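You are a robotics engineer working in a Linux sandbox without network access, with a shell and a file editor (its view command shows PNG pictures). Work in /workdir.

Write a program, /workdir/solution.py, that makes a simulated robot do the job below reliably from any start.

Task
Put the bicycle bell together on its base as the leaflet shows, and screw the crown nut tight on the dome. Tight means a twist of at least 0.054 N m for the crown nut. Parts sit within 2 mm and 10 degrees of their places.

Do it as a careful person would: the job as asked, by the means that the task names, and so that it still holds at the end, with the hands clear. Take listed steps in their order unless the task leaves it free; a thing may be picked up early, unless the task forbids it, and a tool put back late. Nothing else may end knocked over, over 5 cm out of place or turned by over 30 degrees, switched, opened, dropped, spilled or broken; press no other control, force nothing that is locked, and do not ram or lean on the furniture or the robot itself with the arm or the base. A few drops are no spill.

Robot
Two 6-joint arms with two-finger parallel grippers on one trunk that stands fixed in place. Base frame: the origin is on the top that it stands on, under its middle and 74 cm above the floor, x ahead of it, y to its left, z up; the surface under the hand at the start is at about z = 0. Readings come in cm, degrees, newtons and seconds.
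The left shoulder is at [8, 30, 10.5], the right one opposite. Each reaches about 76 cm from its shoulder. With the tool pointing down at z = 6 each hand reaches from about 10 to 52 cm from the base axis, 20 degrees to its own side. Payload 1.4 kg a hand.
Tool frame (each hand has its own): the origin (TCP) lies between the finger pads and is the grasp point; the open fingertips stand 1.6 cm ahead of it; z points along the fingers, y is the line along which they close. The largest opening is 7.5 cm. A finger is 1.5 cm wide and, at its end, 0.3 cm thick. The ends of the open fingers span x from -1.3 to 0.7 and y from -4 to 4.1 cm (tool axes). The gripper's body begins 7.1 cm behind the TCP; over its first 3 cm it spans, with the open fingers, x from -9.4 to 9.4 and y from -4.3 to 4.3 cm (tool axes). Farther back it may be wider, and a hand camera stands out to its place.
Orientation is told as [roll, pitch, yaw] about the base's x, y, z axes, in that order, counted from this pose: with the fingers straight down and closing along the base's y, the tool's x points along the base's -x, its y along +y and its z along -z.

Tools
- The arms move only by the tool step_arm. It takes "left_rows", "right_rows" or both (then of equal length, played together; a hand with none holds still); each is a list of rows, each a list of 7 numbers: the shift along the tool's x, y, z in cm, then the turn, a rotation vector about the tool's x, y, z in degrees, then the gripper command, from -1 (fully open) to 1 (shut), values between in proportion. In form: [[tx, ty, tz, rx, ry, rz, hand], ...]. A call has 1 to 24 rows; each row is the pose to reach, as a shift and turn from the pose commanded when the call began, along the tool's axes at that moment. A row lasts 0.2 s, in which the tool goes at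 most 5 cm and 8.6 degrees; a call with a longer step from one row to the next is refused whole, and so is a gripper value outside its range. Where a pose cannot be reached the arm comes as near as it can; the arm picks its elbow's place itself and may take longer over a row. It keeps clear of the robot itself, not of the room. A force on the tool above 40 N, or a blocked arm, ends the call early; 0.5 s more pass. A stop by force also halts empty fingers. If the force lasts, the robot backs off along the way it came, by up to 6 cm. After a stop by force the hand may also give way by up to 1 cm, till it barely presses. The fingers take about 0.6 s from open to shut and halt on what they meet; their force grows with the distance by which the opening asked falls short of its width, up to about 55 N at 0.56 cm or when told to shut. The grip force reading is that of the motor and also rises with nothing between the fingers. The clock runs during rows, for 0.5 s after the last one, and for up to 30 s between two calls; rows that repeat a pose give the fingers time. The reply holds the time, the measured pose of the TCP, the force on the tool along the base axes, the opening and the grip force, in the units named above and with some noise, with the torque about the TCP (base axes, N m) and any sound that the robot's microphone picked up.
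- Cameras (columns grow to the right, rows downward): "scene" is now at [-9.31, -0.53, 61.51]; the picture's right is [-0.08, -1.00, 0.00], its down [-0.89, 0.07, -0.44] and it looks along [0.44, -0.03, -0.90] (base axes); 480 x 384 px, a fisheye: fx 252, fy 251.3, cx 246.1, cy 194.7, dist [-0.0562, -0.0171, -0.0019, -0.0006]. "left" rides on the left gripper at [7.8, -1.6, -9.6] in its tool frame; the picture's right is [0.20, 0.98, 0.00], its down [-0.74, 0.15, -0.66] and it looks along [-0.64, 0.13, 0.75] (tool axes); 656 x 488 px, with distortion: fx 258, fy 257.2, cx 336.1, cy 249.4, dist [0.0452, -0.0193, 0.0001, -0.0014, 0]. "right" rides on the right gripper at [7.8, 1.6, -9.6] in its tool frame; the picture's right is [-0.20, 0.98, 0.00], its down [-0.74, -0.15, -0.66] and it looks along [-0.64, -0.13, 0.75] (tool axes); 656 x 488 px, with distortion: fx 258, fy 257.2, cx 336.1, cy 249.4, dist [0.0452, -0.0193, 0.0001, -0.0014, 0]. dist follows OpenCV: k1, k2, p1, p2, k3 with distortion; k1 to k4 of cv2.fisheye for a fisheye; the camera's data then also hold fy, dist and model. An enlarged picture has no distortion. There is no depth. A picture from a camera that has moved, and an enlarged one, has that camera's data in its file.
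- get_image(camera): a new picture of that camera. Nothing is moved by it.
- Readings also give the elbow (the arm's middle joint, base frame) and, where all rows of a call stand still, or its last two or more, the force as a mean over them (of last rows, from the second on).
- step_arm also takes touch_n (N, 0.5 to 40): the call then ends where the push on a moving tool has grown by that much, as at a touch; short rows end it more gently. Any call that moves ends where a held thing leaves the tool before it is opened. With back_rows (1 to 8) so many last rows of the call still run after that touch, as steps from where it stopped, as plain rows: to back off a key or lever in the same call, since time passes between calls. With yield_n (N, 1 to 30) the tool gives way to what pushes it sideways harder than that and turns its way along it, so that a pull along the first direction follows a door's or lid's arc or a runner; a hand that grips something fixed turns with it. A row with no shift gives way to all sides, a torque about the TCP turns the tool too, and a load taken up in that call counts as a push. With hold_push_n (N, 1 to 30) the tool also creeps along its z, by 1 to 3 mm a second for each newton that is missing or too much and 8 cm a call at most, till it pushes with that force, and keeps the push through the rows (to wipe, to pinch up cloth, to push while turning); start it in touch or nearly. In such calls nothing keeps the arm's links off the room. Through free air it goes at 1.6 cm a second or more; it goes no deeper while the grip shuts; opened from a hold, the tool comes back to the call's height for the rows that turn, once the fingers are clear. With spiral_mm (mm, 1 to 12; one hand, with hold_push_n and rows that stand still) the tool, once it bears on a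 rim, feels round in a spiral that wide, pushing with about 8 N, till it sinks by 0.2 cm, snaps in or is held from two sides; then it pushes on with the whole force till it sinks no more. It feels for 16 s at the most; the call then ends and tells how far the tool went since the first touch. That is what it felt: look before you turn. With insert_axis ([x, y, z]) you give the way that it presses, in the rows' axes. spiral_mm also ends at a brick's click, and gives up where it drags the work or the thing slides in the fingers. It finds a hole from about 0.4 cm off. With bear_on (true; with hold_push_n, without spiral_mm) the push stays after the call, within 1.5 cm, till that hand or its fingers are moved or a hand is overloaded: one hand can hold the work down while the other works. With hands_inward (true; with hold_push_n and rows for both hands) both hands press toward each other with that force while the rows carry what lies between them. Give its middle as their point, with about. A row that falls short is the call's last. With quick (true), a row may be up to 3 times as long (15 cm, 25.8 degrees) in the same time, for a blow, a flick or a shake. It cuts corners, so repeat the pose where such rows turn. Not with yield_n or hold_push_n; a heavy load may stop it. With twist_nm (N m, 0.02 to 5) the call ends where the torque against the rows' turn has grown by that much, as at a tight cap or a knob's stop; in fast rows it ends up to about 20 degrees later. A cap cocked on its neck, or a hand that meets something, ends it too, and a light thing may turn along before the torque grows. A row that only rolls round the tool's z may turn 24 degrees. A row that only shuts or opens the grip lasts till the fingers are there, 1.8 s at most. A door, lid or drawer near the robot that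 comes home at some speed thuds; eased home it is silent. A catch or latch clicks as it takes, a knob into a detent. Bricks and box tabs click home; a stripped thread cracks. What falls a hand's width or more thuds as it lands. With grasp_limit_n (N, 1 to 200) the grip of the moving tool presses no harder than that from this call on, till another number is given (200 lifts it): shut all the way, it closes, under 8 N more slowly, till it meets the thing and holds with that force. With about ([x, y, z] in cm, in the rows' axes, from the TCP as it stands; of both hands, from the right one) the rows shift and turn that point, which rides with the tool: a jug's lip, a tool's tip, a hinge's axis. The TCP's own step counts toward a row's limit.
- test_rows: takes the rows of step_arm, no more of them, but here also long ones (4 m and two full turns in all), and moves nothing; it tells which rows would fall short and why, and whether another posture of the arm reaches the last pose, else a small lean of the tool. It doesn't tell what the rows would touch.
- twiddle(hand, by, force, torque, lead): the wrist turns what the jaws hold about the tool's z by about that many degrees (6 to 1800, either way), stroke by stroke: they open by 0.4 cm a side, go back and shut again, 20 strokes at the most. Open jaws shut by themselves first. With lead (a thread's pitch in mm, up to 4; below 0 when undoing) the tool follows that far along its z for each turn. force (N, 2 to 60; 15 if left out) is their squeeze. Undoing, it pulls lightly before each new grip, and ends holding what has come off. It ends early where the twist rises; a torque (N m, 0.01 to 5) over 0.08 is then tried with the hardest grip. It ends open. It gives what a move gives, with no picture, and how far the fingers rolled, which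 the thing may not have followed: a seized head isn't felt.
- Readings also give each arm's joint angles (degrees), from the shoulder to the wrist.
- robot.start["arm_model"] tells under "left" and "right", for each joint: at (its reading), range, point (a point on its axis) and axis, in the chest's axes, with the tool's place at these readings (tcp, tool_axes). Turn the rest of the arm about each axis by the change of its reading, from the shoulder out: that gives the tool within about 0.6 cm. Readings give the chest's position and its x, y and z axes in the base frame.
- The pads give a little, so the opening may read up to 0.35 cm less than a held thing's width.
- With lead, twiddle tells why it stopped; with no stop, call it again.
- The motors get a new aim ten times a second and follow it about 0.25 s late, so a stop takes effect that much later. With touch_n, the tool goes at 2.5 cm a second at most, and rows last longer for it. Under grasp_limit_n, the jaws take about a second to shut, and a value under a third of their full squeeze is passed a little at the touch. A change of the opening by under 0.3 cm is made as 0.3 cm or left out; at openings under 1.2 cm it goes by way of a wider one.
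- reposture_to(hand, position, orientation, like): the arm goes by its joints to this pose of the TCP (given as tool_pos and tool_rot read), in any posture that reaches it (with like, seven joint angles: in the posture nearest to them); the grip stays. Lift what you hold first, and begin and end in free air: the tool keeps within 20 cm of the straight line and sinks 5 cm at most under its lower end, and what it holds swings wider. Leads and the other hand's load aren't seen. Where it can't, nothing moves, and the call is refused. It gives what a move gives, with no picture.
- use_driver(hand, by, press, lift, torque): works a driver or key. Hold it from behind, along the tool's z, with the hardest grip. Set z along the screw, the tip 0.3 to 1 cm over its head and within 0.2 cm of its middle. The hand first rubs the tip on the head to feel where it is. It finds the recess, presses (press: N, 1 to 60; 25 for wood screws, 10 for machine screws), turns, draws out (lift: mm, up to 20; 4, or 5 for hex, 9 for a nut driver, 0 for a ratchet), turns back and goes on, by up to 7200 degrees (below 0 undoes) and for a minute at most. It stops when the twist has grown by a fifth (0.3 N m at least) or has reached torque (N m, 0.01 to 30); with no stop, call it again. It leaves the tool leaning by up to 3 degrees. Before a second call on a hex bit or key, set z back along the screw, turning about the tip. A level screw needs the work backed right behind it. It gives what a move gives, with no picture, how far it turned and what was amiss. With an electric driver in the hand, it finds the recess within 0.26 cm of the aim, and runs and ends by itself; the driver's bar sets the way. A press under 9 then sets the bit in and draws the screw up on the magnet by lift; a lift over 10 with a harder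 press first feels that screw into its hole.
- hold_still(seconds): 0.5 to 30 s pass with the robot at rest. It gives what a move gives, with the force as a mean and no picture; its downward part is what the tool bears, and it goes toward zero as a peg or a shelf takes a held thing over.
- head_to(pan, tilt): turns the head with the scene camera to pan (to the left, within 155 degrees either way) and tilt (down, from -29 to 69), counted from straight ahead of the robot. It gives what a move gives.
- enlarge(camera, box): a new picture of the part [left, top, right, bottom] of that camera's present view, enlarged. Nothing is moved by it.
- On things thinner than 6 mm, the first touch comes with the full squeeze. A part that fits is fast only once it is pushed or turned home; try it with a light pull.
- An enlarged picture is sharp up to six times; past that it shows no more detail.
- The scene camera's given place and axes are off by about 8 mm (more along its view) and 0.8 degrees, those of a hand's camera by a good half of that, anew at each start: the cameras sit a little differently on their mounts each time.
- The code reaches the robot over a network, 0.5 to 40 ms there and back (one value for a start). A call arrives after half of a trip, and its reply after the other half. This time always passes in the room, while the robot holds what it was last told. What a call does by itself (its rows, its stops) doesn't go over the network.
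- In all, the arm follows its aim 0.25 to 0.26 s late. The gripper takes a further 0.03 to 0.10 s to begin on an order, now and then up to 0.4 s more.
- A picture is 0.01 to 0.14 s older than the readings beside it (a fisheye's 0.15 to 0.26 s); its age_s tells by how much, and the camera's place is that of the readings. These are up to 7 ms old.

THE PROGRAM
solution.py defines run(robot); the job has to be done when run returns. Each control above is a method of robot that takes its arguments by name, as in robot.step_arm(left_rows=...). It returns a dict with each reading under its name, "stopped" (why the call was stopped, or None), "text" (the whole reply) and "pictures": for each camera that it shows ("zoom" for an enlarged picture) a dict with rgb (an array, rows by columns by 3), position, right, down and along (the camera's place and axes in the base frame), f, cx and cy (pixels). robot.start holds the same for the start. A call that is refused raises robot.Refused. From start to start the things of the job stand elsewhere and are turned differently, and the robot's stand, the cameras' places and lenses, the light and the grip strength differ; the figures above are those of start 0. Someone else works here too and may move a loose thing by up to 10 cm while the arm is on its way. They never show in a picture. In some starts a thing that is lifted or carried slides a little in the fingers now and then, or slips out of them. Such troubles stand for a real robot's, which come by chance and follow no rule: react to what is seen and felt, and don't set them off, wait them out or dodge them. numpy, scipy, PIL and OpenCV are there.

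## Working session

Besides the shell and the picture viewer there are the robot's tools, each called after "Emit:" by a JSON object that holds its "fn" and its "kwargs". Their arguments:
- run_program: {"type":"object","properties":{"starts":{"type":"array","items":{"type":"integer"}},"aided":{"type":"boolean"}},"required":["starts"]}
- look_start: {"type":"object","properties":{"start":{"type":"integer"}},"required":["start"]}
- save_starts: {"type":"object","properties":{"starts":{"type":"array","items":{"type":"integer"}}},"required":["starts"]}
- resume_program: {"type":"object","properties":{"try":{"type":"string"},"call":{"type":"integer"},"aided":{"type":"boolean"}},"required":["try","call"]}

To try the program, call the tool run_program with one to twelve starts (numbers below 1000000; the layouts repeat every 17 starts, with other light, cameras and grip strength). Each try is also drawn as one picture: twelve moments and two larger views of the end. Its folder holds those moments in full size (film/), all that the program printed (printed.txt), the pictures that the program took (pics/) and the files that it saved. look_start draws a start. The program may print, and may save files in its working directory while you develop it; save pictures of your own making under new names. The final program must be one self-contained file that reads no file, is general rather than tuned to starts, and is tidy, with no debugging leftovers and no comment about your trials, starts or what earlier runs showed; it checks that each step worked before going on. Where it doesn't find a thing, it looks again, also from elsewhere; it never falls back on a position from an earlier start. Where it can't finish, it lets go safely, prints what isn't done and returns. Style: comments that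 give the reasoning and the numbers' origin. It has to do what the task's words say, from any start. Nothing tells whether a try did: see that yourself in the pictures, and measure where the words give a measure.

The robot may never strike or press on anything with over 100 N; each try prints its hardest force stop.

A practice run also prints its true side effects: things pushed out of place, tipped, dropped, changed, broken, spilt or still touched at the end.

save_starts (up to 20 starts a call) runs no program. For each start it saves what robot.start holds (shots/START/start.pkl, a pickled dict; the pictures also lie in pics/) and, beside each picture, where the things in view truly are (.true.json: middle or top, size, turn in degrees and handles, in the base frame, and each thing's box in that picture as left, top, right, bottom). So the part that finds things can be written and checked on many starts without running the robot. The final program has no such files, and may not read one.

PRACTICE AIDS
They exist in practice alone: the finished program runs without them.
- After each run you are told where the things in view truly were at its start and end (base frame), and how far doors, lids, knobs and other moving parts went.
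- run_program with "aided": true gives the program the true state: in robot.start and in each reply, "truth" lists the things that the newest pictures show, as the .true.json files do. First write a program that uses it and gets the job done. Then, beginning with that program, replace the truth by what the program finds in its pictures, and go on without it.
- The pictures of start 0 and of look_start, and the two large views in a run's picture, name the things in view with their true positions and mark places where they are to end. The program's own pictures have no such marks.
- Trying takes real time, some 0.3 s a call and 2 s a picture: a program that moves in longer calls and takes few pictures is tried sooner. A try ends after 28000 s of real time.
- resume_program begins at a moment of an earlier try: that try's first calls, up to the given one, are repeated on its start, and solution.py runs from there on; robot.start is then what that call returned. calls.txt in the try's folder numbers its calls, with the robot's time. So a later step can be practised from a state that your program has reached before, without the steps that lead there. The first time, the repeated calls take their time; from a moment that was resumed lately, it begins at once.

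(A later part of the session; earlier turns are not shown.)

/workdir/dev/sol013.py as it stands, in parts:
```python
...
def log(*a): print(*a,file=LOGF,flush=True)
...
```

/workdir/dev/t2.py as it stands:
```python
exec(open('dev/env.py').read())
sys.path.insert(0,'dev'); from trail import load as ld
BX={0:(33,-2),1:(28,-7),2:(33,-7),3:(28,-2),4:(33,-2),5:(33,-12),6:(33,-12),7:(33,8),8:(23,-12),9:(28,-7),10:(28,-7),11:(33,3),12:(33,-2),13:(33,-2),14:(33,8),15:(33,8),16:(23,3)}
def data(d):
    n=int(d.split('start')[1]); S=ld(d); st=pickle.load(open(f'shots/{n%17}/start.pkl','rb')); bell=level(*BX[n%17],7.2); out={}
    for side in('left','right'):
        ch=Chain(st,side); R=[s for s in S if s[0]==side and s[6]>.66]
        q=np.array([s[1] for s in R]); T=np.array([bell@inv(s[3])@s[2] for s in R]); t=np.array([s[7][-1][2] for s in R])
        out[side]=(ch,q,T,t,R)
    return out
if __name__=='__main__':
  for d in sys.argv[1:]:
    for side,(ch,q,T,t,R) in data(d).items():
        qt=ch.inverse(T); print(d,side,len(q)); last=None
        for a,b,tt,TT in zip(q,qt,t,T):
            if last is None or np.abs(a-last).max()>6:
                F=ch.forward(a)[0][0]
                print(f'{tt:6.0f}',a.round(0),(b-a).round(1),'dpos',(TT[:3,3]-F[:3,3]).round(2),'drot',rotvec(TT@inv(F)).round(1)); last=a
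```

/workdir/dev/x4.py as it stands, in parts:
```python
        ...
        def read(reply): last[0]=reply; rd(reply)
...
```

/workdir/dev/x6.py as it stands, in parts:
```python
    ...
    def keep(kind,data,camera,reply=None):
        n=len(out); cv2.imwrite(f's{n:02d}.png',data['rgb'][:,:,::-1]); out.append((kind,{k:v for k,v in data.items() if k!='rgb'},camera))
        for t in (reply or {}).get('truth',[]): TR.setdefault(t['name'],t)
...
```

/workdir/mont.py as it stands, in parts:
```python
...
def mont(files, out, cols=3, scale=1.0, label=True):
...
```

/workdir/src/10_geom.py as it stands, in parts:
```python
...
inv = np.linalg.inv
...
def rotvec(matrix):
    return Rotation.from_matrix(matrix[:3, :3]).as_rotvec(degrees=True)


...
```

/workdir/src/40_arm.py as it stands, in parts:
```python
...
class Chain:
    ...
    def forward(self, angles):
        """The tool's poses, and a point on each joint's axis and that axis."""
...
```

```bash
cd /workdir && cat > dev/t3.py <<'E'
exec(open('dev/t2.py').read().split("if __name__")[0])
ALL=[]
for d in sorted(glob.glob('runs/020_start*')):
    for side,(ch,q,T,t,R) in data(d).items():
        F,P,A=ch.forward(q); dp=T[:,:3,3]-F[:,:3,3]; dr=np.array([rotvec(a@inv(b)) for a,b in zip(T,F)])
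        sup=np.array([s[6] for s in R]); cov=np.array([np.sqrt(np.diag(s[5])) for s in R])
        ALL.append(dict(name=d[-3:]+side[0],ch=ch,q=q,T=T,F=F,P=P,A=A,dp=dp,dr=dr,t=t,sup=sup,cov=cov))
pickle.dump([{k:v for k,v in a.items() if k!='ch'} for a in ALL],open('dev/all020.pkl','wb'))
for a in ALL:
    q=a['q']; keep=[0]
    for k in range(1,len(q)):
        if np.abs(q[k]-q[keep[-1]]).max()>5: keep.append(k)
    k=np.array(keep); F,A,dr=a['F'][k],a['A'][k],a['dr'][k]; n=len(k)
    W=np.tile(np.eye(3),(n,1,1)); H=F[:,:3,:3]; J=A.swapaxes(1,2)
    out=[]
    for name,X in(('J+H',[J,H[:,:,:2]]),('W+H',[W,H]),('W+J+H',[W[:,:,:2],J,H[:,:,:2]])):
        X=np.concatenate(X,2).reshape(3*n,-1); p=np.linalg.solve(X.T@X+1e-3*np.eye(X.shape[1]),X.T@dr.ravel()); r=(X@p-dr.ravel()).reshape(n,3)
        out.append(f'{name} {r.std(0).round(2)} {p.round(1)}')
    print(a['name'],n,*out[1:],sep='  ')
E
python3 dev/t3.py
```

```text
119l  23  W+H [0.5 0.3 0.3] [-0.6  2.   1.7 -0.2 -0.2  0.2]  W+J+H [0.1 0.1 0.1] [ 0.4 -1.1 -0.6  0.4  0.4  0.4 -2.5  1.5 -0.1  0.1]
119r  36  W+H [0.2 0.1 0.2] [-0.7  0.1  0.   0.  -0.1 -1.8]  W+J+H [0.1 0.1 0.2] [-0.4 -0.7 -0.   0.3  0.3  0.3 -0.3 -1.8  0.  -0.1]
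120l  24  W+H [0.5 0.4 0.2] [ 2.5  2.7  1.9 -0.2 -0.8  0.7]  W+J+H [0.2 0.2 0.1] [ 0.7  0.  -0.7  0.9  0.9  0.9 -0.6  0.6 -0.2 -0.2]
120r  39  W+H [0.3 0.4 0.2] [ 2.3 -1.2 -2.2 -0.1 -0.2  0.4]  W+J+H [0.2 0.1 0.1] [-0.3 -0.7 -0.3 -0.7 -0.7 -0.7 -1.7  2.4  0.  -0.1]
121l  26  W+H [0.2 0.1 0.1] [ 0.4 -0.2  0.2  0.  -0.2 -1.1]  W+J+H [0.1 0.1 0.1] [ 0.8 -1.  -0.   0.1  0.1  0.1 -0.8  1.5  0.  -0.1]
121r  60  W+H [0.7 0.7 0.1] [ 1.9 -3.3 -2.3 -0.5 -0.4  0.1]  W+J+H [0.1 0.1 0.1] [-0.7 -0.6  0.1 -1.3 -1.3 -1.3 -1.   2.4  0.1 -0.1]
122l  33  W+H [0.6 0.6 0.1] [ 3.3  1.  -1.1 -0.1 -0.9 -1.1]  W+J+H [0.1 0.1 0.1] [ 0.1 -1.6  0.3  1.3  1.3  1.3  0.3  0.4  0.  -0.3]
122r  40  W+H [0.7 0.3 0.2] [-1.8  2.5 -0.6 -0.3 -0.2 -1.9]  W+J+H [0.1 0.1 0.1] [-0.2 -0.5 -0.5  1.1  1.1  1.1 -1.7 -1.6 -0.  -0.1]
123l  16  W+H [0.3 0.5 0.1] [ 4.   1.3 -0.1  0.1 -0.7 -3.3]  W+J+H [0.1 0.2 0.1] [ 0.3 -0.6 -0.4  1.2  1.2  1.2  1.3  2.6  0.1 -0.1]
123r  11  W+H [1.5 1.5 0.1] [-6.5  3.8 -0.2 -0.2 -0.8 -5. ]  W+J+H [0.1 0.1 0.1] [-0.5 -1.2 -0.   2.5  2.5  2.5  0.2 -4.9  0.   0.3]
124l  24  W+H [0.1 0.4 0.3] [-2.4 -1.   0.5 -0.1  0.2 -1.4]  W+J+H [0.1 0.1 0.1] [ 0.3 -0.8 -0.8 -0.7 -0.7 -0.7 -1.7  1.3 -0.  -0. ]
124r  34  W+H [0.5 0.2 0.2] [-0.2  2.2 -0.1 -0.1 -0.   0. ]  W+J+H [0.2 0.1 0.2] [-0.2  0.   0.   0.7  0.7  0.7 -1.   0.2  0.  -0. ]
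125l  21  W+H [0.4 0.2 0.2] [ 0.8  2.   2.3  0.4 -0.2  3.6]  W+J+H [0.1 0.1 0.1] [ 0.7 -0.9 -0.8  0.6  0.6  0.6 -2.  -1.6 -0.   0. ]
125r  36  W+H [0.7 0.2 0.1] [ 0.3 -2.2  0.5  0.2 -0.2 -1.2]  W+J+H [0.2 0.1 0.1] [-0.1 -0.3  0.3 -0.7 -0.7 -0.7  0.8 -1.5 -0.1 -0.3]
126l  36  W+H [0.4 0.2 0.1] [-0.3 -1.9  0.6  0.1 -0.1 -0.4]  W+J+H [0.2 0.1 0.1] [ 0.3 -0.9 -0.2 -0.5 -0.5 -0.5  0.1  0.8  0.2  0. ]
126r  18  W+H [1.  0.5 0.3] [-0.8 -3.  -1.7 -1.  -0.1 -1.1]  W+J+H [0.1 0.1 0.1] [ 0.2 -1.   0.6 -0.3 -0.3 -0.3  2.1  0.6 -0.   0.1]
128l  29  W+H [0.2 0.5 0.2] [-2.  -1.1  0.4 -0.1  0.5  0.7]  W+J+H [0.1 0.1 0.1] [ 0.5 -1.2 -0.6 -0.6 -0.6 -0.6 -1.5 -0.7  0.1  0.2]
128r  29  W+H [0.4 0.7 0.4] [-3.7  0.1  4.1  0.6  0.3  2.5]  W+J+H [0.1 0.1 0.1] [ 0.2 -0.6  0.5  1.2  1.2  1.2  2.4 -1.4 -0.   0.1]
130l  43  W+H [0.5 0.3 0.2] [-0.9 -2.5  0.9  0.3 -0.1  2. ]  W+J+H [0.2 0.2 0.2] [ 0.4 -0.7  0.  -0.8 -0.8 -0.8 -0.1 -1.1  0.2 -0.2]
130r  23  W+H [0.3 0.2 0.1] [ 0.5 -2.2  0.2 -0.3  0.2  0.9]  W+J+H [0.1 0.1 0.1] [-0.1 -0.6 -0.1 -0.4 -0.4 -0.4  0.6  0.5 -0.1 -0.1]
132l  35  W+H [0.3 0.4 1.1] [ 2.6  0.5 -1.8 -0.1 -0.3  0.3]  W+J+H [0.2 0.2 1. ] [-0.4 -0.3 -0.   1.   1.   1.   1.4 -2.4  0.1 -0.3]
132r  35  W+H [0.3 0.2 1.1] [-0.6  1.1 -1.1 -0.   0.   1.8]  W+J+H [0.2 0.2 1.1] [-0.3 -0.4 -0.8  0.4  0.4  0.4 -0.7  2.2 -0.  -0. ]
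133l  40  W+H [0.3 0.8 0.2] [-2.2 -0.7  2.2  0.3 -0.   0.8]  W+J+H [0.1 0.1 0.1] [ 0.4 -0.8 -0.7 -0.5 -0.5 -0.5 -2.5  0.9 -0.   0.1]
133r  23  W+H [0.5 0.1 0.2] [ 0.6 -4.2  1.2 -0.2  0.6 -3.1]  W+J+H [0.1 0.1 0.1] [ 0.1 -0.9  0.5 -0.7 -0.7 -0.7  1.7 -4.2  0.   0.1]
```

```bash
cd /workdir && cat > dev/lg.sh <<'E'
#!/bin/bash
# compact log: lg.sh run [from-pattern] [lines]
grep -v -e "^still" -e "^best seat 0.03" runs/$1/log.txt | awk '!(/ base (left|right) / && $7>0.62) && !(/check base/ && $7>0.6)' | sed -E 's/([0-9]\.[0-9]{2})[0-9]{4,}/\1/g; s/ +/ /g; s/\[ /[/g; s/ \]/]/g; s/ c[0-9]+ / /' | cut -c1-${W:-190} | sed -n "/${2:-.}/,\$p" | head -${3:-80}
E
chmod +x dev/lg.sh; dev/lg.sh 020_start128 "FINAL thumb" 90
```

```text
FINAL thumb lever [0.03 -0. -0. -0.01 0.03 -0.41] 0.81
#53 t132 scan bell dome 0.56 sup 0.69 n 135 [1.21 -10.85 -6.16 -0.99 1.81 9.03]
#55 t137 inspect lever spring 0.30 t101 sup 0.56 n 333 [-0.01 -0.47 2.45 73.91 -79.21 -61.92]
#57 t156 inspect lever spring 0.03 t0 sup 0.52 n 244 [-2.33 0.43 -0.06 0. 0.02 -2.]
#59 t169 inspect lever spring -0.21 t104 sup 0.26 n 173 [0.25 -0.73 -0.24 41.75 118.93 92.76]
#61 t173 inspect lever spring 0.21 t8 sup 0.45 n 272 [3.02 0.99 -2.3 -2.47 -8.83 89.23]
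#63 t176 inspect lever spring 0.04 t104 sup 0.48 n 107 [-3.97 -1.19 0.41 74.55 86.54 67.48]
#65 t189 inspect lever spring 0.22 t151 sup 0.54 n 172 [0.91 -1.29 1.45 124.14 -96.88 -30.35]
#67 t195 inspect lever spring 0.04 t104 sup 1.00 n 35 [-2.51 0.96 0.32 79.63 79.39 61.91]
#70 t208 inspect lever spring 0.42 t104 sup 0.62 n 342 [-0.95 -0.2 0.21 79.61 79.37 61.93]
#71 t219 inspect lever spring 0.07 t83 sup 0.71 n 338 [0.71 2.06 -3.91 69.64 61.02 82.2]
#74 t230 inspect lever spring 0.09 t129 sup 0.56 n 339 [0.05 1.17 -0.06 128.53 1.03 -0.97]
#76 t233 inspect lever spring 0.30 t118 sup 0.60 n 341 [-0.87 1.84 -2.02 117.84 -5.3 2.45]
#78 t249 inspect lever spring 0.24 t21 sup 0.46 n 372 [0.19 0.03 -0.2 -17.36 -14.11 76.77]
#79 t258 inspect lever spring 0.26 t108 sup 0.60 n 331 [0.43 -0.1 0.31 80.97 -82.25 -56.22]
#81 t273 inspect lever spring 0.29 t120 sup 0.59 n 340 [-0.7 1.63 -1.45 119.39 6.48 -4.26]
#82 t282 inspect lever spring 0.07 t75 sup 0.69 n 341 [1.1 -1.89 -2.3 50.18 62.92 69.25]
#84 t300 inspect lever spring 0.01 t17 sup 0.35 n 347 [-0.52 1.35 -1.79 16.58 5.16 31.58]
#86 t304 inspect lever spring 0.00 t0 sup 0.00 n 0 [10.39 -9.7 7.19 0. 0. -0.2]
#89 t328 inspect lever spring -0.00 t0 sup 0.35 n 329 [0.98 -0.65 -0.99 -0. 0. 116.8]
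#90 t332 inspect lever spring 0.44 t96 sup 0.65 n 322 [-0.02 -0.2 0.56 83.53 -66.29 -76.]
#91 t352 inspect lever spring 0.29 t76 sup 0.56 n 324 [-0.34 -0.08 0.43 -14.58 102.65 130.99]
#92 t356 inspect lever spring 0.05 t119 sup 0.52 n 341 [-1.2 0.11 0.01 119.08 -1.56 0.78]
#93 t364 base right sup 0.28 n 29 [-1.28 -1.35 0.24 0.03 2.41 -3.54]
stopped ['time_s: 370.5', "right hand out of reach, approached as far as the arm can: row 10 (row 10: the arm would meet the robot's body; short by 0.3 cm and 2.0 degrees)", "right joints al
TROUBLE lever spring the right hand was stopped on its way
#95 t375 scan rotor arm 1.07 sup 0.83 n 206 [-6.21 2.71 -6.27 0.33 0.53 115.18]
#96 t375 scan bell dome 0.52 sup 0.67 n 135 [1.25 -10.88 -6.21 -1.8 0.72 0.17]
#97 t375 scan lever spring 0.56 sup 0.70 n 90 [-10.1 -12.13 -5.95 87.79 -87.47 -55.27]
#98 t394 inspect lever spring 0.05 t117 sup 0.46 n 336 [0.17 1.45 0.17 89.34 87.8 54.67]
#100 t417 inspect lever spring 0.03 t0 sup 0.51 n 301 [-2.33 0.54 0.08 0. 0. -0.83]
#102 t427 inspect lever spring -0.01 t0 sup 0.33 n 288 [-0.22 0.49 0.3 -0. -0.01 32.84]
#104 t433 inspect lever spring 0.43 t104 sup 0.63 n 234 [2.68 1.32 -1.72 79.64 79.31 61.89]
#106 t438 inspect lever spring 0.24 t109 sup 0.57 n 217 [2.91 1.26 0.9 83.86 -82.43 -60.35]
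#108 t448 inspect lever spring 0.14 t11 sup 0.45 n 329 [-2.32 0.28 -0.23 9.64 8.09 90.42]
#110 t454 inspect lever spring 0.04 t104 sup 1.00 n 35 [-2.54 0.94 0.25 79.67 79.33 61.87]
#113 t466 inspect lever spring 0.58 t0 sup 0.62 n 348 [-0.14 -0.19 -0.42 -0. -0.01 74.87]
TROUBLE lever spring no hand can take the lever spring as it lies
#115 t475 scan bell dome 0.52 sup 0.67 n 136 [1.24 -10.86 -6.2 -0.99 1.48 8.48]
#116 t475 scan lever spring 0.56 sup 0.70 n 93 [-10.09 -10.51 -6. 85.3 -88.7 -53.74]
#118 t486 inspect lever spring 0.13 t104 sup 0.47 n 327 [0.18 -0.41 1. 79.35 -79.76 -62.23]
#120 t507 inspect lever spring 0.01 t146 sup 0.41 n 231 [-0.2 -0.12 0.04 133.15 -65.76 -19.95]
#122 t511 inspect lever spring 0.03 t26 sup 0.49 n 326 [-1.44 -1.81 2.85 -19.52 -17.98 -14.47]
#124 t515 inspect lever spring 0.76 t94 sup 0.97 n 112 [-3.04 1.37 0.57 46.37 -85.26 -43.17]
#126 t525 inspect lever spring 0.00 t0 sup 0.00 n 0 [-3.69 -4.34 6.3 0. 0. -0.2]
#128 t534 inspect lever spring 0.04 t107 sup 0.57 n 221 [2.78 0.89 0.79 82.35 -81.05 -61.36]
#130 t545 inspect lever spring 0.03 t0 sup 0.49 n 130 [1.36 -1.34 0.81 0. -0. 97.75]
#132 t558 inspect lever spring 0.00 t0 sup 0.00 n 0 [-2.5 0.01 3.6 0. 0. -0.2]
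#135 t579 inspect lever spring 0.56 t18 sup 0.63 n 321 [-0.1 -0.25 -0.3 -15.29 -11.83 72.29]
TROUBLE lever spring no hand can take the lever spring as it lies
#137 t588 scan bell dome 0.49 sup 0.65 n 137 [1.24 -10.85 -6.2 -0.94 1.2 5.62]
#138 t588 scan lever spring 0.54 sup 0.69 n 92 [-10.06 -11.03 -5.93 89.78 -86.94 -55.95]
#139 t601 inspect lever spring 0.25 t143 sup 0.54 n 326 [0.52 0.85 -0.42 72.88 -123.24 -3.24]
#141 t623 inspect lever spring 0.05 t92 sup 0.54 n 222 [0.28 -0.94 1.35 68.12 -65.55 -39.84]
#143 t627 inspect lever spring -0.05 t97 sup 0.34 n 201 [-0.65 0.2 -0.32 43.8 112.62 102.25]
#145 t640 inspect lever spring 0.42 t13 sup 1.00 n 29 [-3.33 -1.75 0.26 9.48 10.89 89.14]
#147 t644 inspect lever spring 0.51 t85 sup 0.67 n 232 [2.9 -0.13 0.83 67.17 65.04 72.27]
#149 t655 inspect lever spring 0.02 t130 sup 0.53 n 341 [-1.36 0.27 1.28 99.36 -96.24 -46.51]
#151 t665 inspect lever spring 0.02 t104 sup 0.54 n 80 [1.76 -1.44 0.01 73.07 -88.47 -68.99]
#153 t677 inspect lever spring 0.00 t0 sup 0.00 n 0 [-2.5 0.01 3.6 0. 0. -0.2]
#156 t695 inspect lever spring 0.57 t7 sup 0.63 n 320 [0.21 0.52 0.68 -4.73 -6.02 72.42]
TROUBLE lever spring no hand can take the lever spring as it lies
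#158 t703 scan bell dome 0.49 sup 0.65 n 135 [1.24 -10.86 -6.2 -1.07 1.49 7.22]
#159 t703 scan lever spring 0.54 sup 0.70 n 90 [-10.14 -7.33 -5.88 85.41 -88.98 -53.98]
stopped ['time_s: 712.8', "right hand out of reach, approached as far as the arm can: row 12 (row 12: the arm would meet the robot's body; short by 1.5 cm and 3.0 degrees)", "right joints al
TROUBLE lever spring the right hand was stopped on its way
#161 t718 scan bell dome 0.50 sup 0.66 n 136 [1.25 -10.86 -6.22 -0.45 1.32 12.97]
stopped ['time_s: 722.8', "right hand out of reach, approached as far as the arm can: row 12 (row 12: the arm would meet the robot's body; short by 0.7 cm and 2.0 degrees)", "right joints al
TROUBLE lever spring the right hand was stopped on its way
#163 t728 scan bell dome 0.53 sup 0.67 n 136 [1.24 -10.85 -6.2 -1.06 1.41 7.73]
stopped ['time_s: 732.8', "right hand out of reach, approached as far as the arm can: row 12 (row 12: the arm would meet the robot's body; short by 1.4 cm and 3.0 degrees)", "right joints al
TROUBLE lever spring the right hand was stopped on its way
#165 t738 scan bell dome 0.52 sup 0.66 n 198 [0.74 -10.51 -4.09 178.59 7.19 -5.66]
stopped ['time_s: 743.0', "right hand out of reach, approached as far as the arm can: row 12 (row 12: the arm would meet the robot's body; short by 0.9 cm and 2.0 degrees)", "right joints al
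TROUBLE lever spring the right hand was stopped on its way
#167 t748 scan bell dome 0.52 sup 0.66 n 137 [1.25 -10.85 -6.22 -0.78 1.12 3.81]
stopped ['time_s: 753.0', "right hand out of reach, approached as far as the arm can: row 12 (row 12: the arm would meet the robot's body; short by 1.4 cm and 3.0 degrees)", "right joints al
TROUBLE lever spring the right hand was stopped on its way
```

```bash
cd /workdir && cat mont.py; grep -n "scan lever spring" runs/020_start128/log.txt | head -3; python3 -c "
from mont import mont
import glob
r='runs/020_start128/'
mont([r+f'n{n:03d}_0.jpg' for n in (13,55,70,113,135,156)],'pics/m.png',3)" 
```

```text
import sys, cv2, numpy as np
def mont(files, out, cols=3, scale=1.0, label=True):
    ims=[cv2.imread(f) if isinstance(f,str) else f for f in files]
    if scale!=1: ims=[cv2.resize(i,None,fx=scale,fy=scale,interpolation=cv2.INTER_AREA if scale<1 else cv2.INTER_CUBIC) for i in ims]
    h=max(i.shape[0] for i in ims); w=max(i.shape[1] for i in ims)
    rows=(len(ims)+cols-1)//cols
    M=np.zeros((rows*h,cols*w,3),np.uint8)
    for k,i in enumerate(ims):
        r,c=divmod(k,cols); M[r*h:r*h+i.shape[0],c*w:c*w+i.shape[1]]=i
        if label and isinstance(files[k],str): cv2.putText(M,'/'.join(files[k].split('/')[-2:])[-40:],(c*w+3,r*h+12),0,0.4,(0,255,255),1)
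    cv2.imwrite(out,M)
if __name__=='__main__':
    mont(sys.argv[4:],sys.argv[1],int(sys.argv[2]),float(sys.argv[3]))
13:#13 t7 c26 scan lever spring 0.52 sup 0.67 n 91 [-10.13 -12.31  -5.87  88.01 -87.31 -55.44]
134:#97 t375 c129 scan lever spring 0.56 sup 0.70 n 90 [-10.1  -12.13  -5.95  87.79 -87.47 -55.27]
162:#116 t475 c164 scan lever spring 0.56 sup 0.70 n 93 [-10.09 -10.51  -6.    85.3  -88.7  -53.74]
```

View /workdir/pics/m.png

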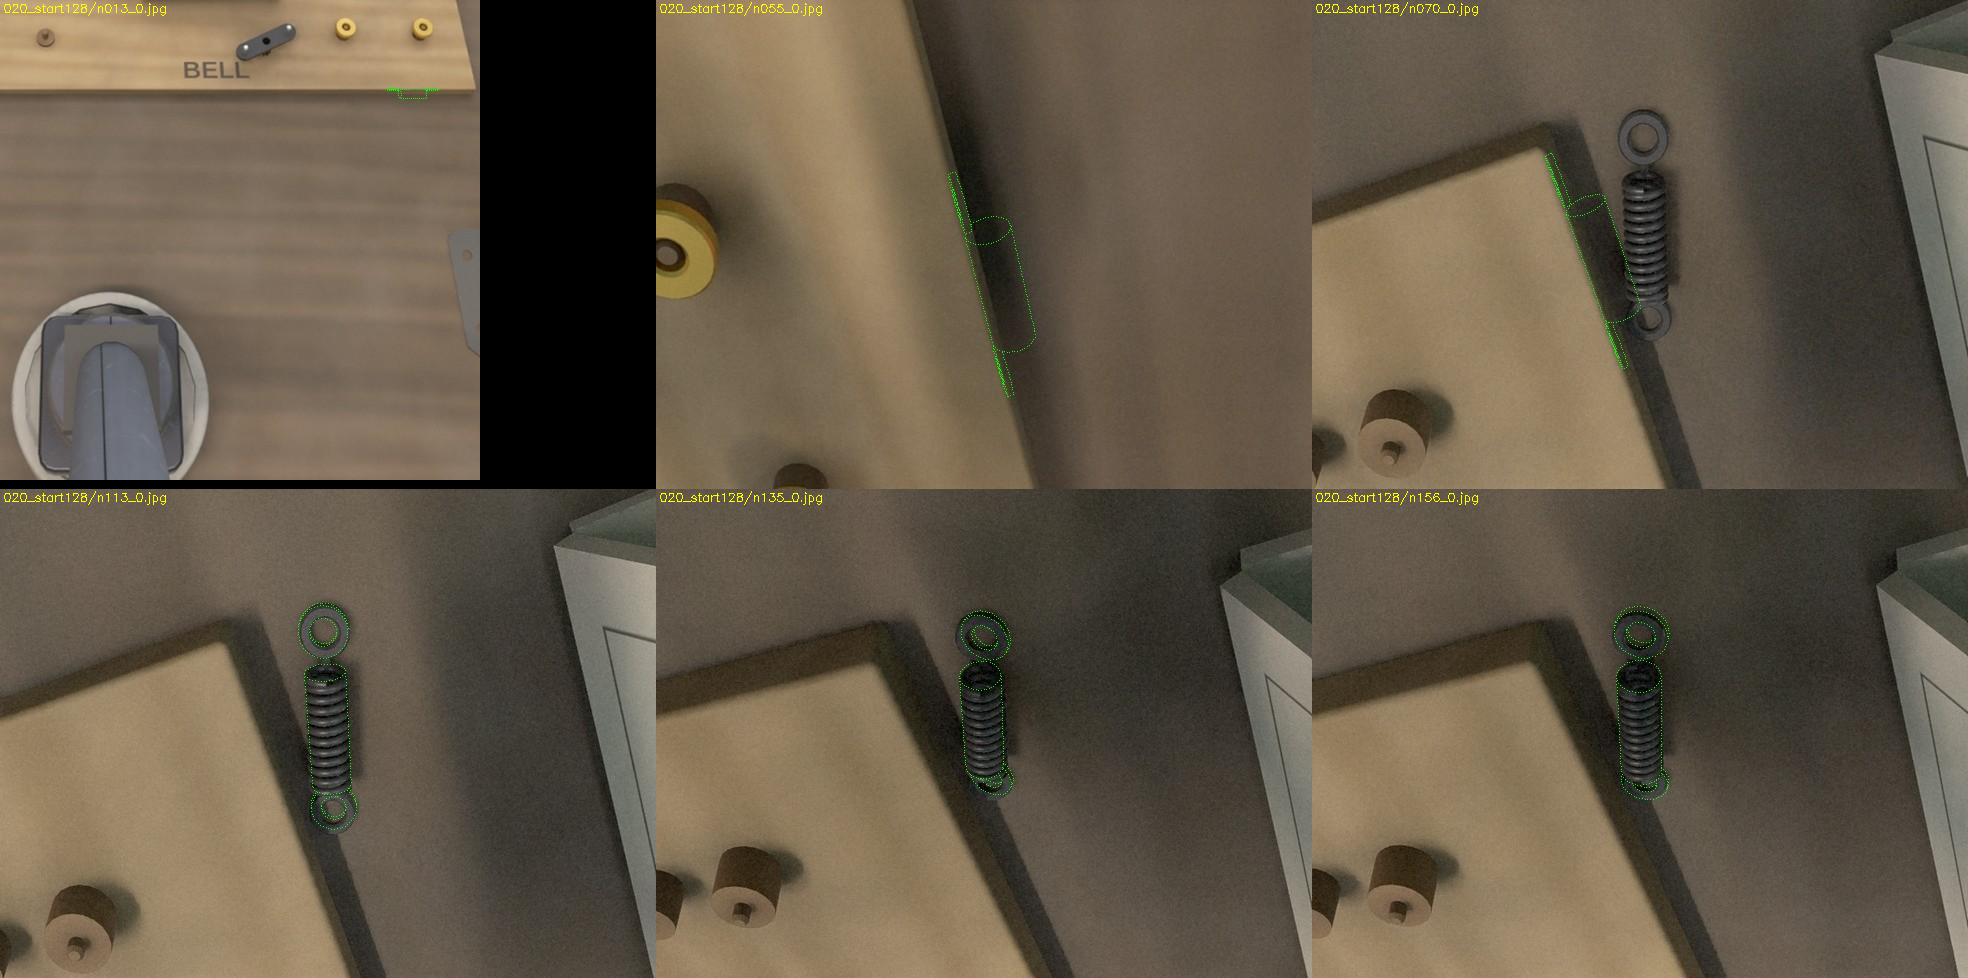

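```bash
cd /workdir && dev/lg.sh 020_start124 "FINAL thumb" 120
```

```text
FINAL thumb lever [0.02 -0. -0. -0.05 -0.05 -0.08] 0.81
#56 t140 inspect lever spring 0.39 t30 sup 0.53 n 372 [0.09 -0.32 -0.21 -36.83 -1.51 123.78]
#57 t160 inspect lever spring 0.48 t24 sup 0.61 n 316 [-0.24 0.18 0.07 -15.15 25.39 122.91]
PLAN lever spring right 1.9 [31.7 5.46 0.48] t24 [1. 1. 123.] [-11. -20. 10.] [0.06 -0.03 0.13]
#58 t165 part lever spring sup 0.69 n 310 [0.03 0.09 0.08 0.04 -1.1 -4.25]
#59 t166 part lever spring sup 0.62 n 300 [0.17 -0.04 -0.01 -1.12 -0.45 1.17]
#60 t172 part lever spring sup 0.56 n 285 [-0.32 -0.06 0.04 1.1 2.32 -1.47]
#61 t179 part lever spring sup 0.58 n 287 [-0.59 0.11 0.3 0.85 2.53 -1.49]
#62 t186 part lever spring sup 0.61 n 298 [0.09 -0.09 -0.15 -1.56 -0.3 0.46]
#63 t193 part lever spring sup 0.59 n 296 [0.05 -0.03 0.01 -0.68 -0.29 0.78]
#64 t200 part lever spring sup 0.56 n 295 [0.05 0.01 0.02 -0.34 0.77 0.83]
#65 t206 part lever spring sup 0.52 n 294 [0.15 -0.07 -0.08 -2.71 -0.95 0.08]
#66 t213 part lever spring sup 0.55 n 295 [0.31 -0.12 -0.08 0.28 -0.37 0.05]
#67 t219 part lever spring sup 0.54 n 297 [0.24 -0.06 -0.07 -0.27 -1.25 2.2]
TROUBLE lever spring the fingers don't get around the lever spring
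TROUBLE lever spring the right hand was stopped on its way
#69 t237 inspect lever spring 0.33 t0 sup 0.51 n 342 [0.46 0.03 -0.08 -0. 0. 140.62]
#70 t259 inspect lever spring 0.00 t0 sup 0.00 n 0 [16.41 66.27 7.19 0. 0. 0.34]
#72 t268 inspect lever spring 0.00 t0 sup 0.00 n 0 [0. 0. -0.5 0. 0. 0.34]
#74 t271 inspect lever spring 0.03 t0 sup 0.49 n 330 [-2.29 -0.64 0.18 0. 0.01 0.32]
#76 t282 inspect lever spring 0.42 t19 sup 1.00 n 28 [-3.3 -1.62 0.29 14.89 14.95 89.4]
#78 t294 inspect lever spring 0.61 t96 sup 0.73 n 269 [3.09 -0.92 1.04 87.89 63.72 79.3]
#80 t298 inspect lever spring 0.55 t94 sup 0.69 n 343 [-0.42 1.02 -1.72 83.97 64.16 78.35]
TROUBLE lever spring no hand can take the lever spring as it lies
#82 t305 scan lever spring 0.76 sup 0.72 n 118 [-0.41 17.68 -7.16 -1.33 -2.37 147.73]
#84 t318 inspect lever spring 0.72 t24 sup 0.68 n 374 [-0.77 -0.4 -0. 7.01 28.95 125.93]
TROUBLE lever spring no hand can take the lever spring as it lies
#86 t329 scan lever spring 0.73 sup 0.70 n 118 [-0.41 17.67 -7.17 -1.16 -0.81 147.14]
#87 t341 inspect lever spring 0.38 t87 sup 0.60 n 333 [1.47 -0.96 -0.83 -9.95 118.56 125.7]
#88 t361 inspect lever spring 0.08 t131 sup 0.51 n 341 [1.14 0.04 0.74 -2.71 163.9 74.25]
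#90 t370 inspect lever spring 0.00 t0 sup 0.00 n 0 [0. 0. -0.5 0. 0. 0.34]
#92 t374 inspect lever spring 0.04 t0 sup 0.40 n 295 [-0.1 -1.3 1.71 -0. 0. 98.4]
#94 t378 inspect lever spring 0.19 t5 sup 0.44 n 318 [3.05 0.56 -1.49 -4.77 -3.77 90.63]
#96 t382 inspect lever spring 0.27 t20 sup 0.77 n 29 [-3.66 -0.12 0.12 20.47 -8.79 83.49]
#98 t394 inspect lever spring 0.15 t123 sup 0.62 n 117 [1.41 0.01 1.26 98.43 -90.24 -56.66]
#100 t406 inspect lever spring 0.02 t103 sup 0.51 n 302 [1.67 -4.22 2.08 90.11 71.09 74.18]
#103 t429 inspect lever spring 0.81 t21 sup 0.72 n 374 [0.36 -0.06 -1.72 5.98 26.05 127.68]
PLAN lever spring right 1.33 [31.24 5.46 0.1] t21 [10. -5. 127.] [-11. -10. 10.] [0.32 -0.02 0.18]
#104 t444 part lever spring sup 0.43 n 325 [0.62 -0.06 -0.03 -0.91 0.85 4.83]
TROUBLE lever spring the lever spring isn't where it was seen
#106 t459 inspect lever spring 0.36 t104 sup 0.58 n 366 [0.36 0.41 0.16 36.2 122.89 95.84]
#108 t479 inspect lever spring 0.45 t0 sup 0.57 n 322 [-0.44 -0.4 -0.07 0. 0.01 128.46]
PLAN lever spring right 1.81 [31.5 5.33 -0.05] t0 [0. 5. 128.] [-0. 5. 10.] [0.59 0. 0.18]
#109 t491 part lever spring sup 0.42 n 345 [0.74 -0.27 0.04 0. 0. 5.66]
TROUBLE lever spring the lever spring isn't where it was seen
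#111 t500 scan lever spring 0.77 sup 0.73 n 116 [-0.49 17.66 -7.12 4.24 1.45 147.3]
#112 t515 inspect lever spring 0.29 t100 sup 0.56 n 310 [0.06 -0.2 1.65 87.1 -50.4 -16.43]
#113 t537 inspect lever spring 0.04 t129 sup 0.44 n 340 [-0.03 1.04 -0.4 88.35 -102.4 -40.63]
#115 t546 inspect lever spring 0.00 t0 sup 0.00 n 0 [0. 0. -0.5 0. 0. 0.34]
#117 t549 inspect lever spring 0.03 t0 sup 0.50 n 318 [-2.46 -0.64 0.17 -0. -0. 0.12]
#118 t553 inspect lever spring 0.06 t17 sup 0.41 n 239 [-1.95 0.59 -1.71 12.2 14.06 89.25]
#120 t560 inspect lever spring 0.42 t26 sup 0.85 n 56 [-3.5 -0.24 0.58 20.73 19.42 88.57]
#122 t572 inspect lever spring 0.25 t0 sup 0.61 n 32 [2.28 -1.62 0.06 0. 0. 82.92]
#124 t587 inspect lever spring 0.16 t104 sup 0.52 n 289 [2.45 0.6 3.81 79.26 79.99 62.35]
#126 t615 inspect lever spring 0.07 t115 sup 0.70 n 331 [0.26 -0.52 1.82 83.78 -91.27 -58.49]
#127 t618 inspect lever spring 0.24 t126 sup 0.68 n 326 [-1.59 -0.13 2.97 75.12 -108.21 -43.1]
#129 t637 inspect lever spring -0.06 t104 sup 0.24 n 258 [-0.01 -0.24 0.52 0.51 141.73 110.55]
#131 t641 inspect lever spring 0.04 t110 sup 0.54 n 339 [-1.29 -0.09 0.52 -2.67 -145.62 -102.84]
#134 t656 inspect lever spring 0.35 t0 sup 0.52 n 331 [-0.4 0.04 -1.18 0. -0.01 124.96]
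#135 t663 inspect lever spring 0.23 t123 sup 0.68 n 340 [0.61 -0.22 0.27 99.84 -89.67 -58.08]
#138 t679 inspect lever spring 0.50 t133 sup 0.67 n 339 [-1.21 -1. 1.74 133.39 -2.41 1.34]
PLAN lever spring right -11.64 [33.43 -29.84 2.53] t133 [2. -17. -92.] TURN [0. 0.06 0.2]
#139 t688 part lever spring sup 0.23 n 373 [1.4 0.48 -0.42 -0.25 0.3 0.08]
TROUBLE lever spring the lever spring isn't where it was seen
#141 t695 scan lever spring 0.72 sup 0.70 n 115 [-0.47 17.69 -7.14 3.69 -3.02 148.31]
#143 t705 inspect lever spring 0.44 t0 sup 0.56 n 337 [-0.03 -0.5 -0.79 0. -0.01 138.62]
#145 t725 inspect lever spring 0.35 t22 sup 0.51 n 368 [-0.85 -0.73 -0.23 -17.42 21.28 128.96]
#147 t736 inspect lever spring 0.04 t137 sup 0.62 n 201 [2.21 1.87 0.59 103.93 -100.65 -40.48]
#149 t739 inspect lever spring 0.01 t15 sup 0.39 n 265 [-0.14 0.56 0.12 14.95 2.4 28.71]
#151 t745 inspect lever spring 0.07 t141 sup 0.44 n 308 [2.85 -0.13 -1. 105.41 104.49 38.97]
#153 t749 inspect lever spring 0.29 t105 sup 0.59 n 220 [3.1 1.41 0.28 103.84 -60.69 -79.62]
#155 t761 inspect lever spring 0.11 t126 sup 0.56 n 84 [1.36 0.16 1.46 93.37 -101.24 -56.52]
#157 t774 inspect lever spring 0.01 t104 sup 0.48 n 210 [1.52 -4.11 1.4 79.58 79.49 61.98]
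#160 t796 inspect lever spring 0.76 t15 sup 0.71 n 370 [-0.49 -0.42 0.14 2.39 18.14 126.24]
PLAN lever spring right 1.96 [31.24 5.46 0.15] t15 [3. -0. 126.] [-11. -5. 10.] [0.32 -0.03 0.12]
#161 t812 part lever spring sup 0.46 n 330 [0.49 -0.38 0.04 -0.81 1.4 2.72]
#162 t815 part lever spring sup 0.43 n 324 [0.08 0.11 0.17 -3.08 1.94 0.11]
TROUBLE lever spring the lever spring isn't where it was seen
#164 t830 inspect lever spring 0.44 t105 sup 0.61 n 363 [0.28 0.27 0.43 41.49 131.64 106.16]
#165 t849 inspect lever spring 0.03 t131 sup 0.45 n 275 [1.78 -0.35 0.33 -13.46 160.06 73.59]
#167 t859 inspect lever spring 0.02 t0 sup 0.40 n 331 [-1.9 -0.54 0.61 -0. 0. -0.33]
#169 t863 inspect lever spring -0.00 t13 sup 0.35 n 368 [-2.35 -0.68 0.21 12.75 3.96 12.37]
#171 t866 inspect lever spring 0.01 t104 sup 0.45 n 249 [-2.11 -0.63 -0.29 79.45 79.61 62.12]
#173 t869 inspect lever spring 0.11 t10 sup 1.00 n 27 [-3.36 1.98 0.02 7.82 7.89 90.09]
#175 t880 inspect lever spring 0.00 t104 sup 0.66 n 68 [-0.57 -1.91 -2.67 79.92 -78.97 -61.57]
#177 t894 inspect lever spring 0.17 t104 sup 0.54 n 295 [2.49 0.42 3.93 79.27 79.97 62.33]
#180 t919 inspect lever spring 0.55 t2 sup 0.60 n 371 [0.55 0.04 -1.6 0.39 2.17 128.48]
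PLAN lever spring right 1.9 [31.4 5.54 0.36] t2 [2. 5. 129.] [-0. 5. 10.] [0.58 0. 0.12]
#181 t933 part lever spring sup 0.44 n 345 [0.28 -0.13 0.1 -0.05 0.17 5.66]
TROUBLE lever spring the lever spring isn't where it was seen
```

```bash
cd /workdir && python3 -c "
from mont import mont
r='runs/020_start124/'
mont([r+f'n{n:03d}_0.jpg' for n in (56,57,58,59,61,67,84,103,104)],'pics/m.png',3)" 
```

```text
(no output)
```

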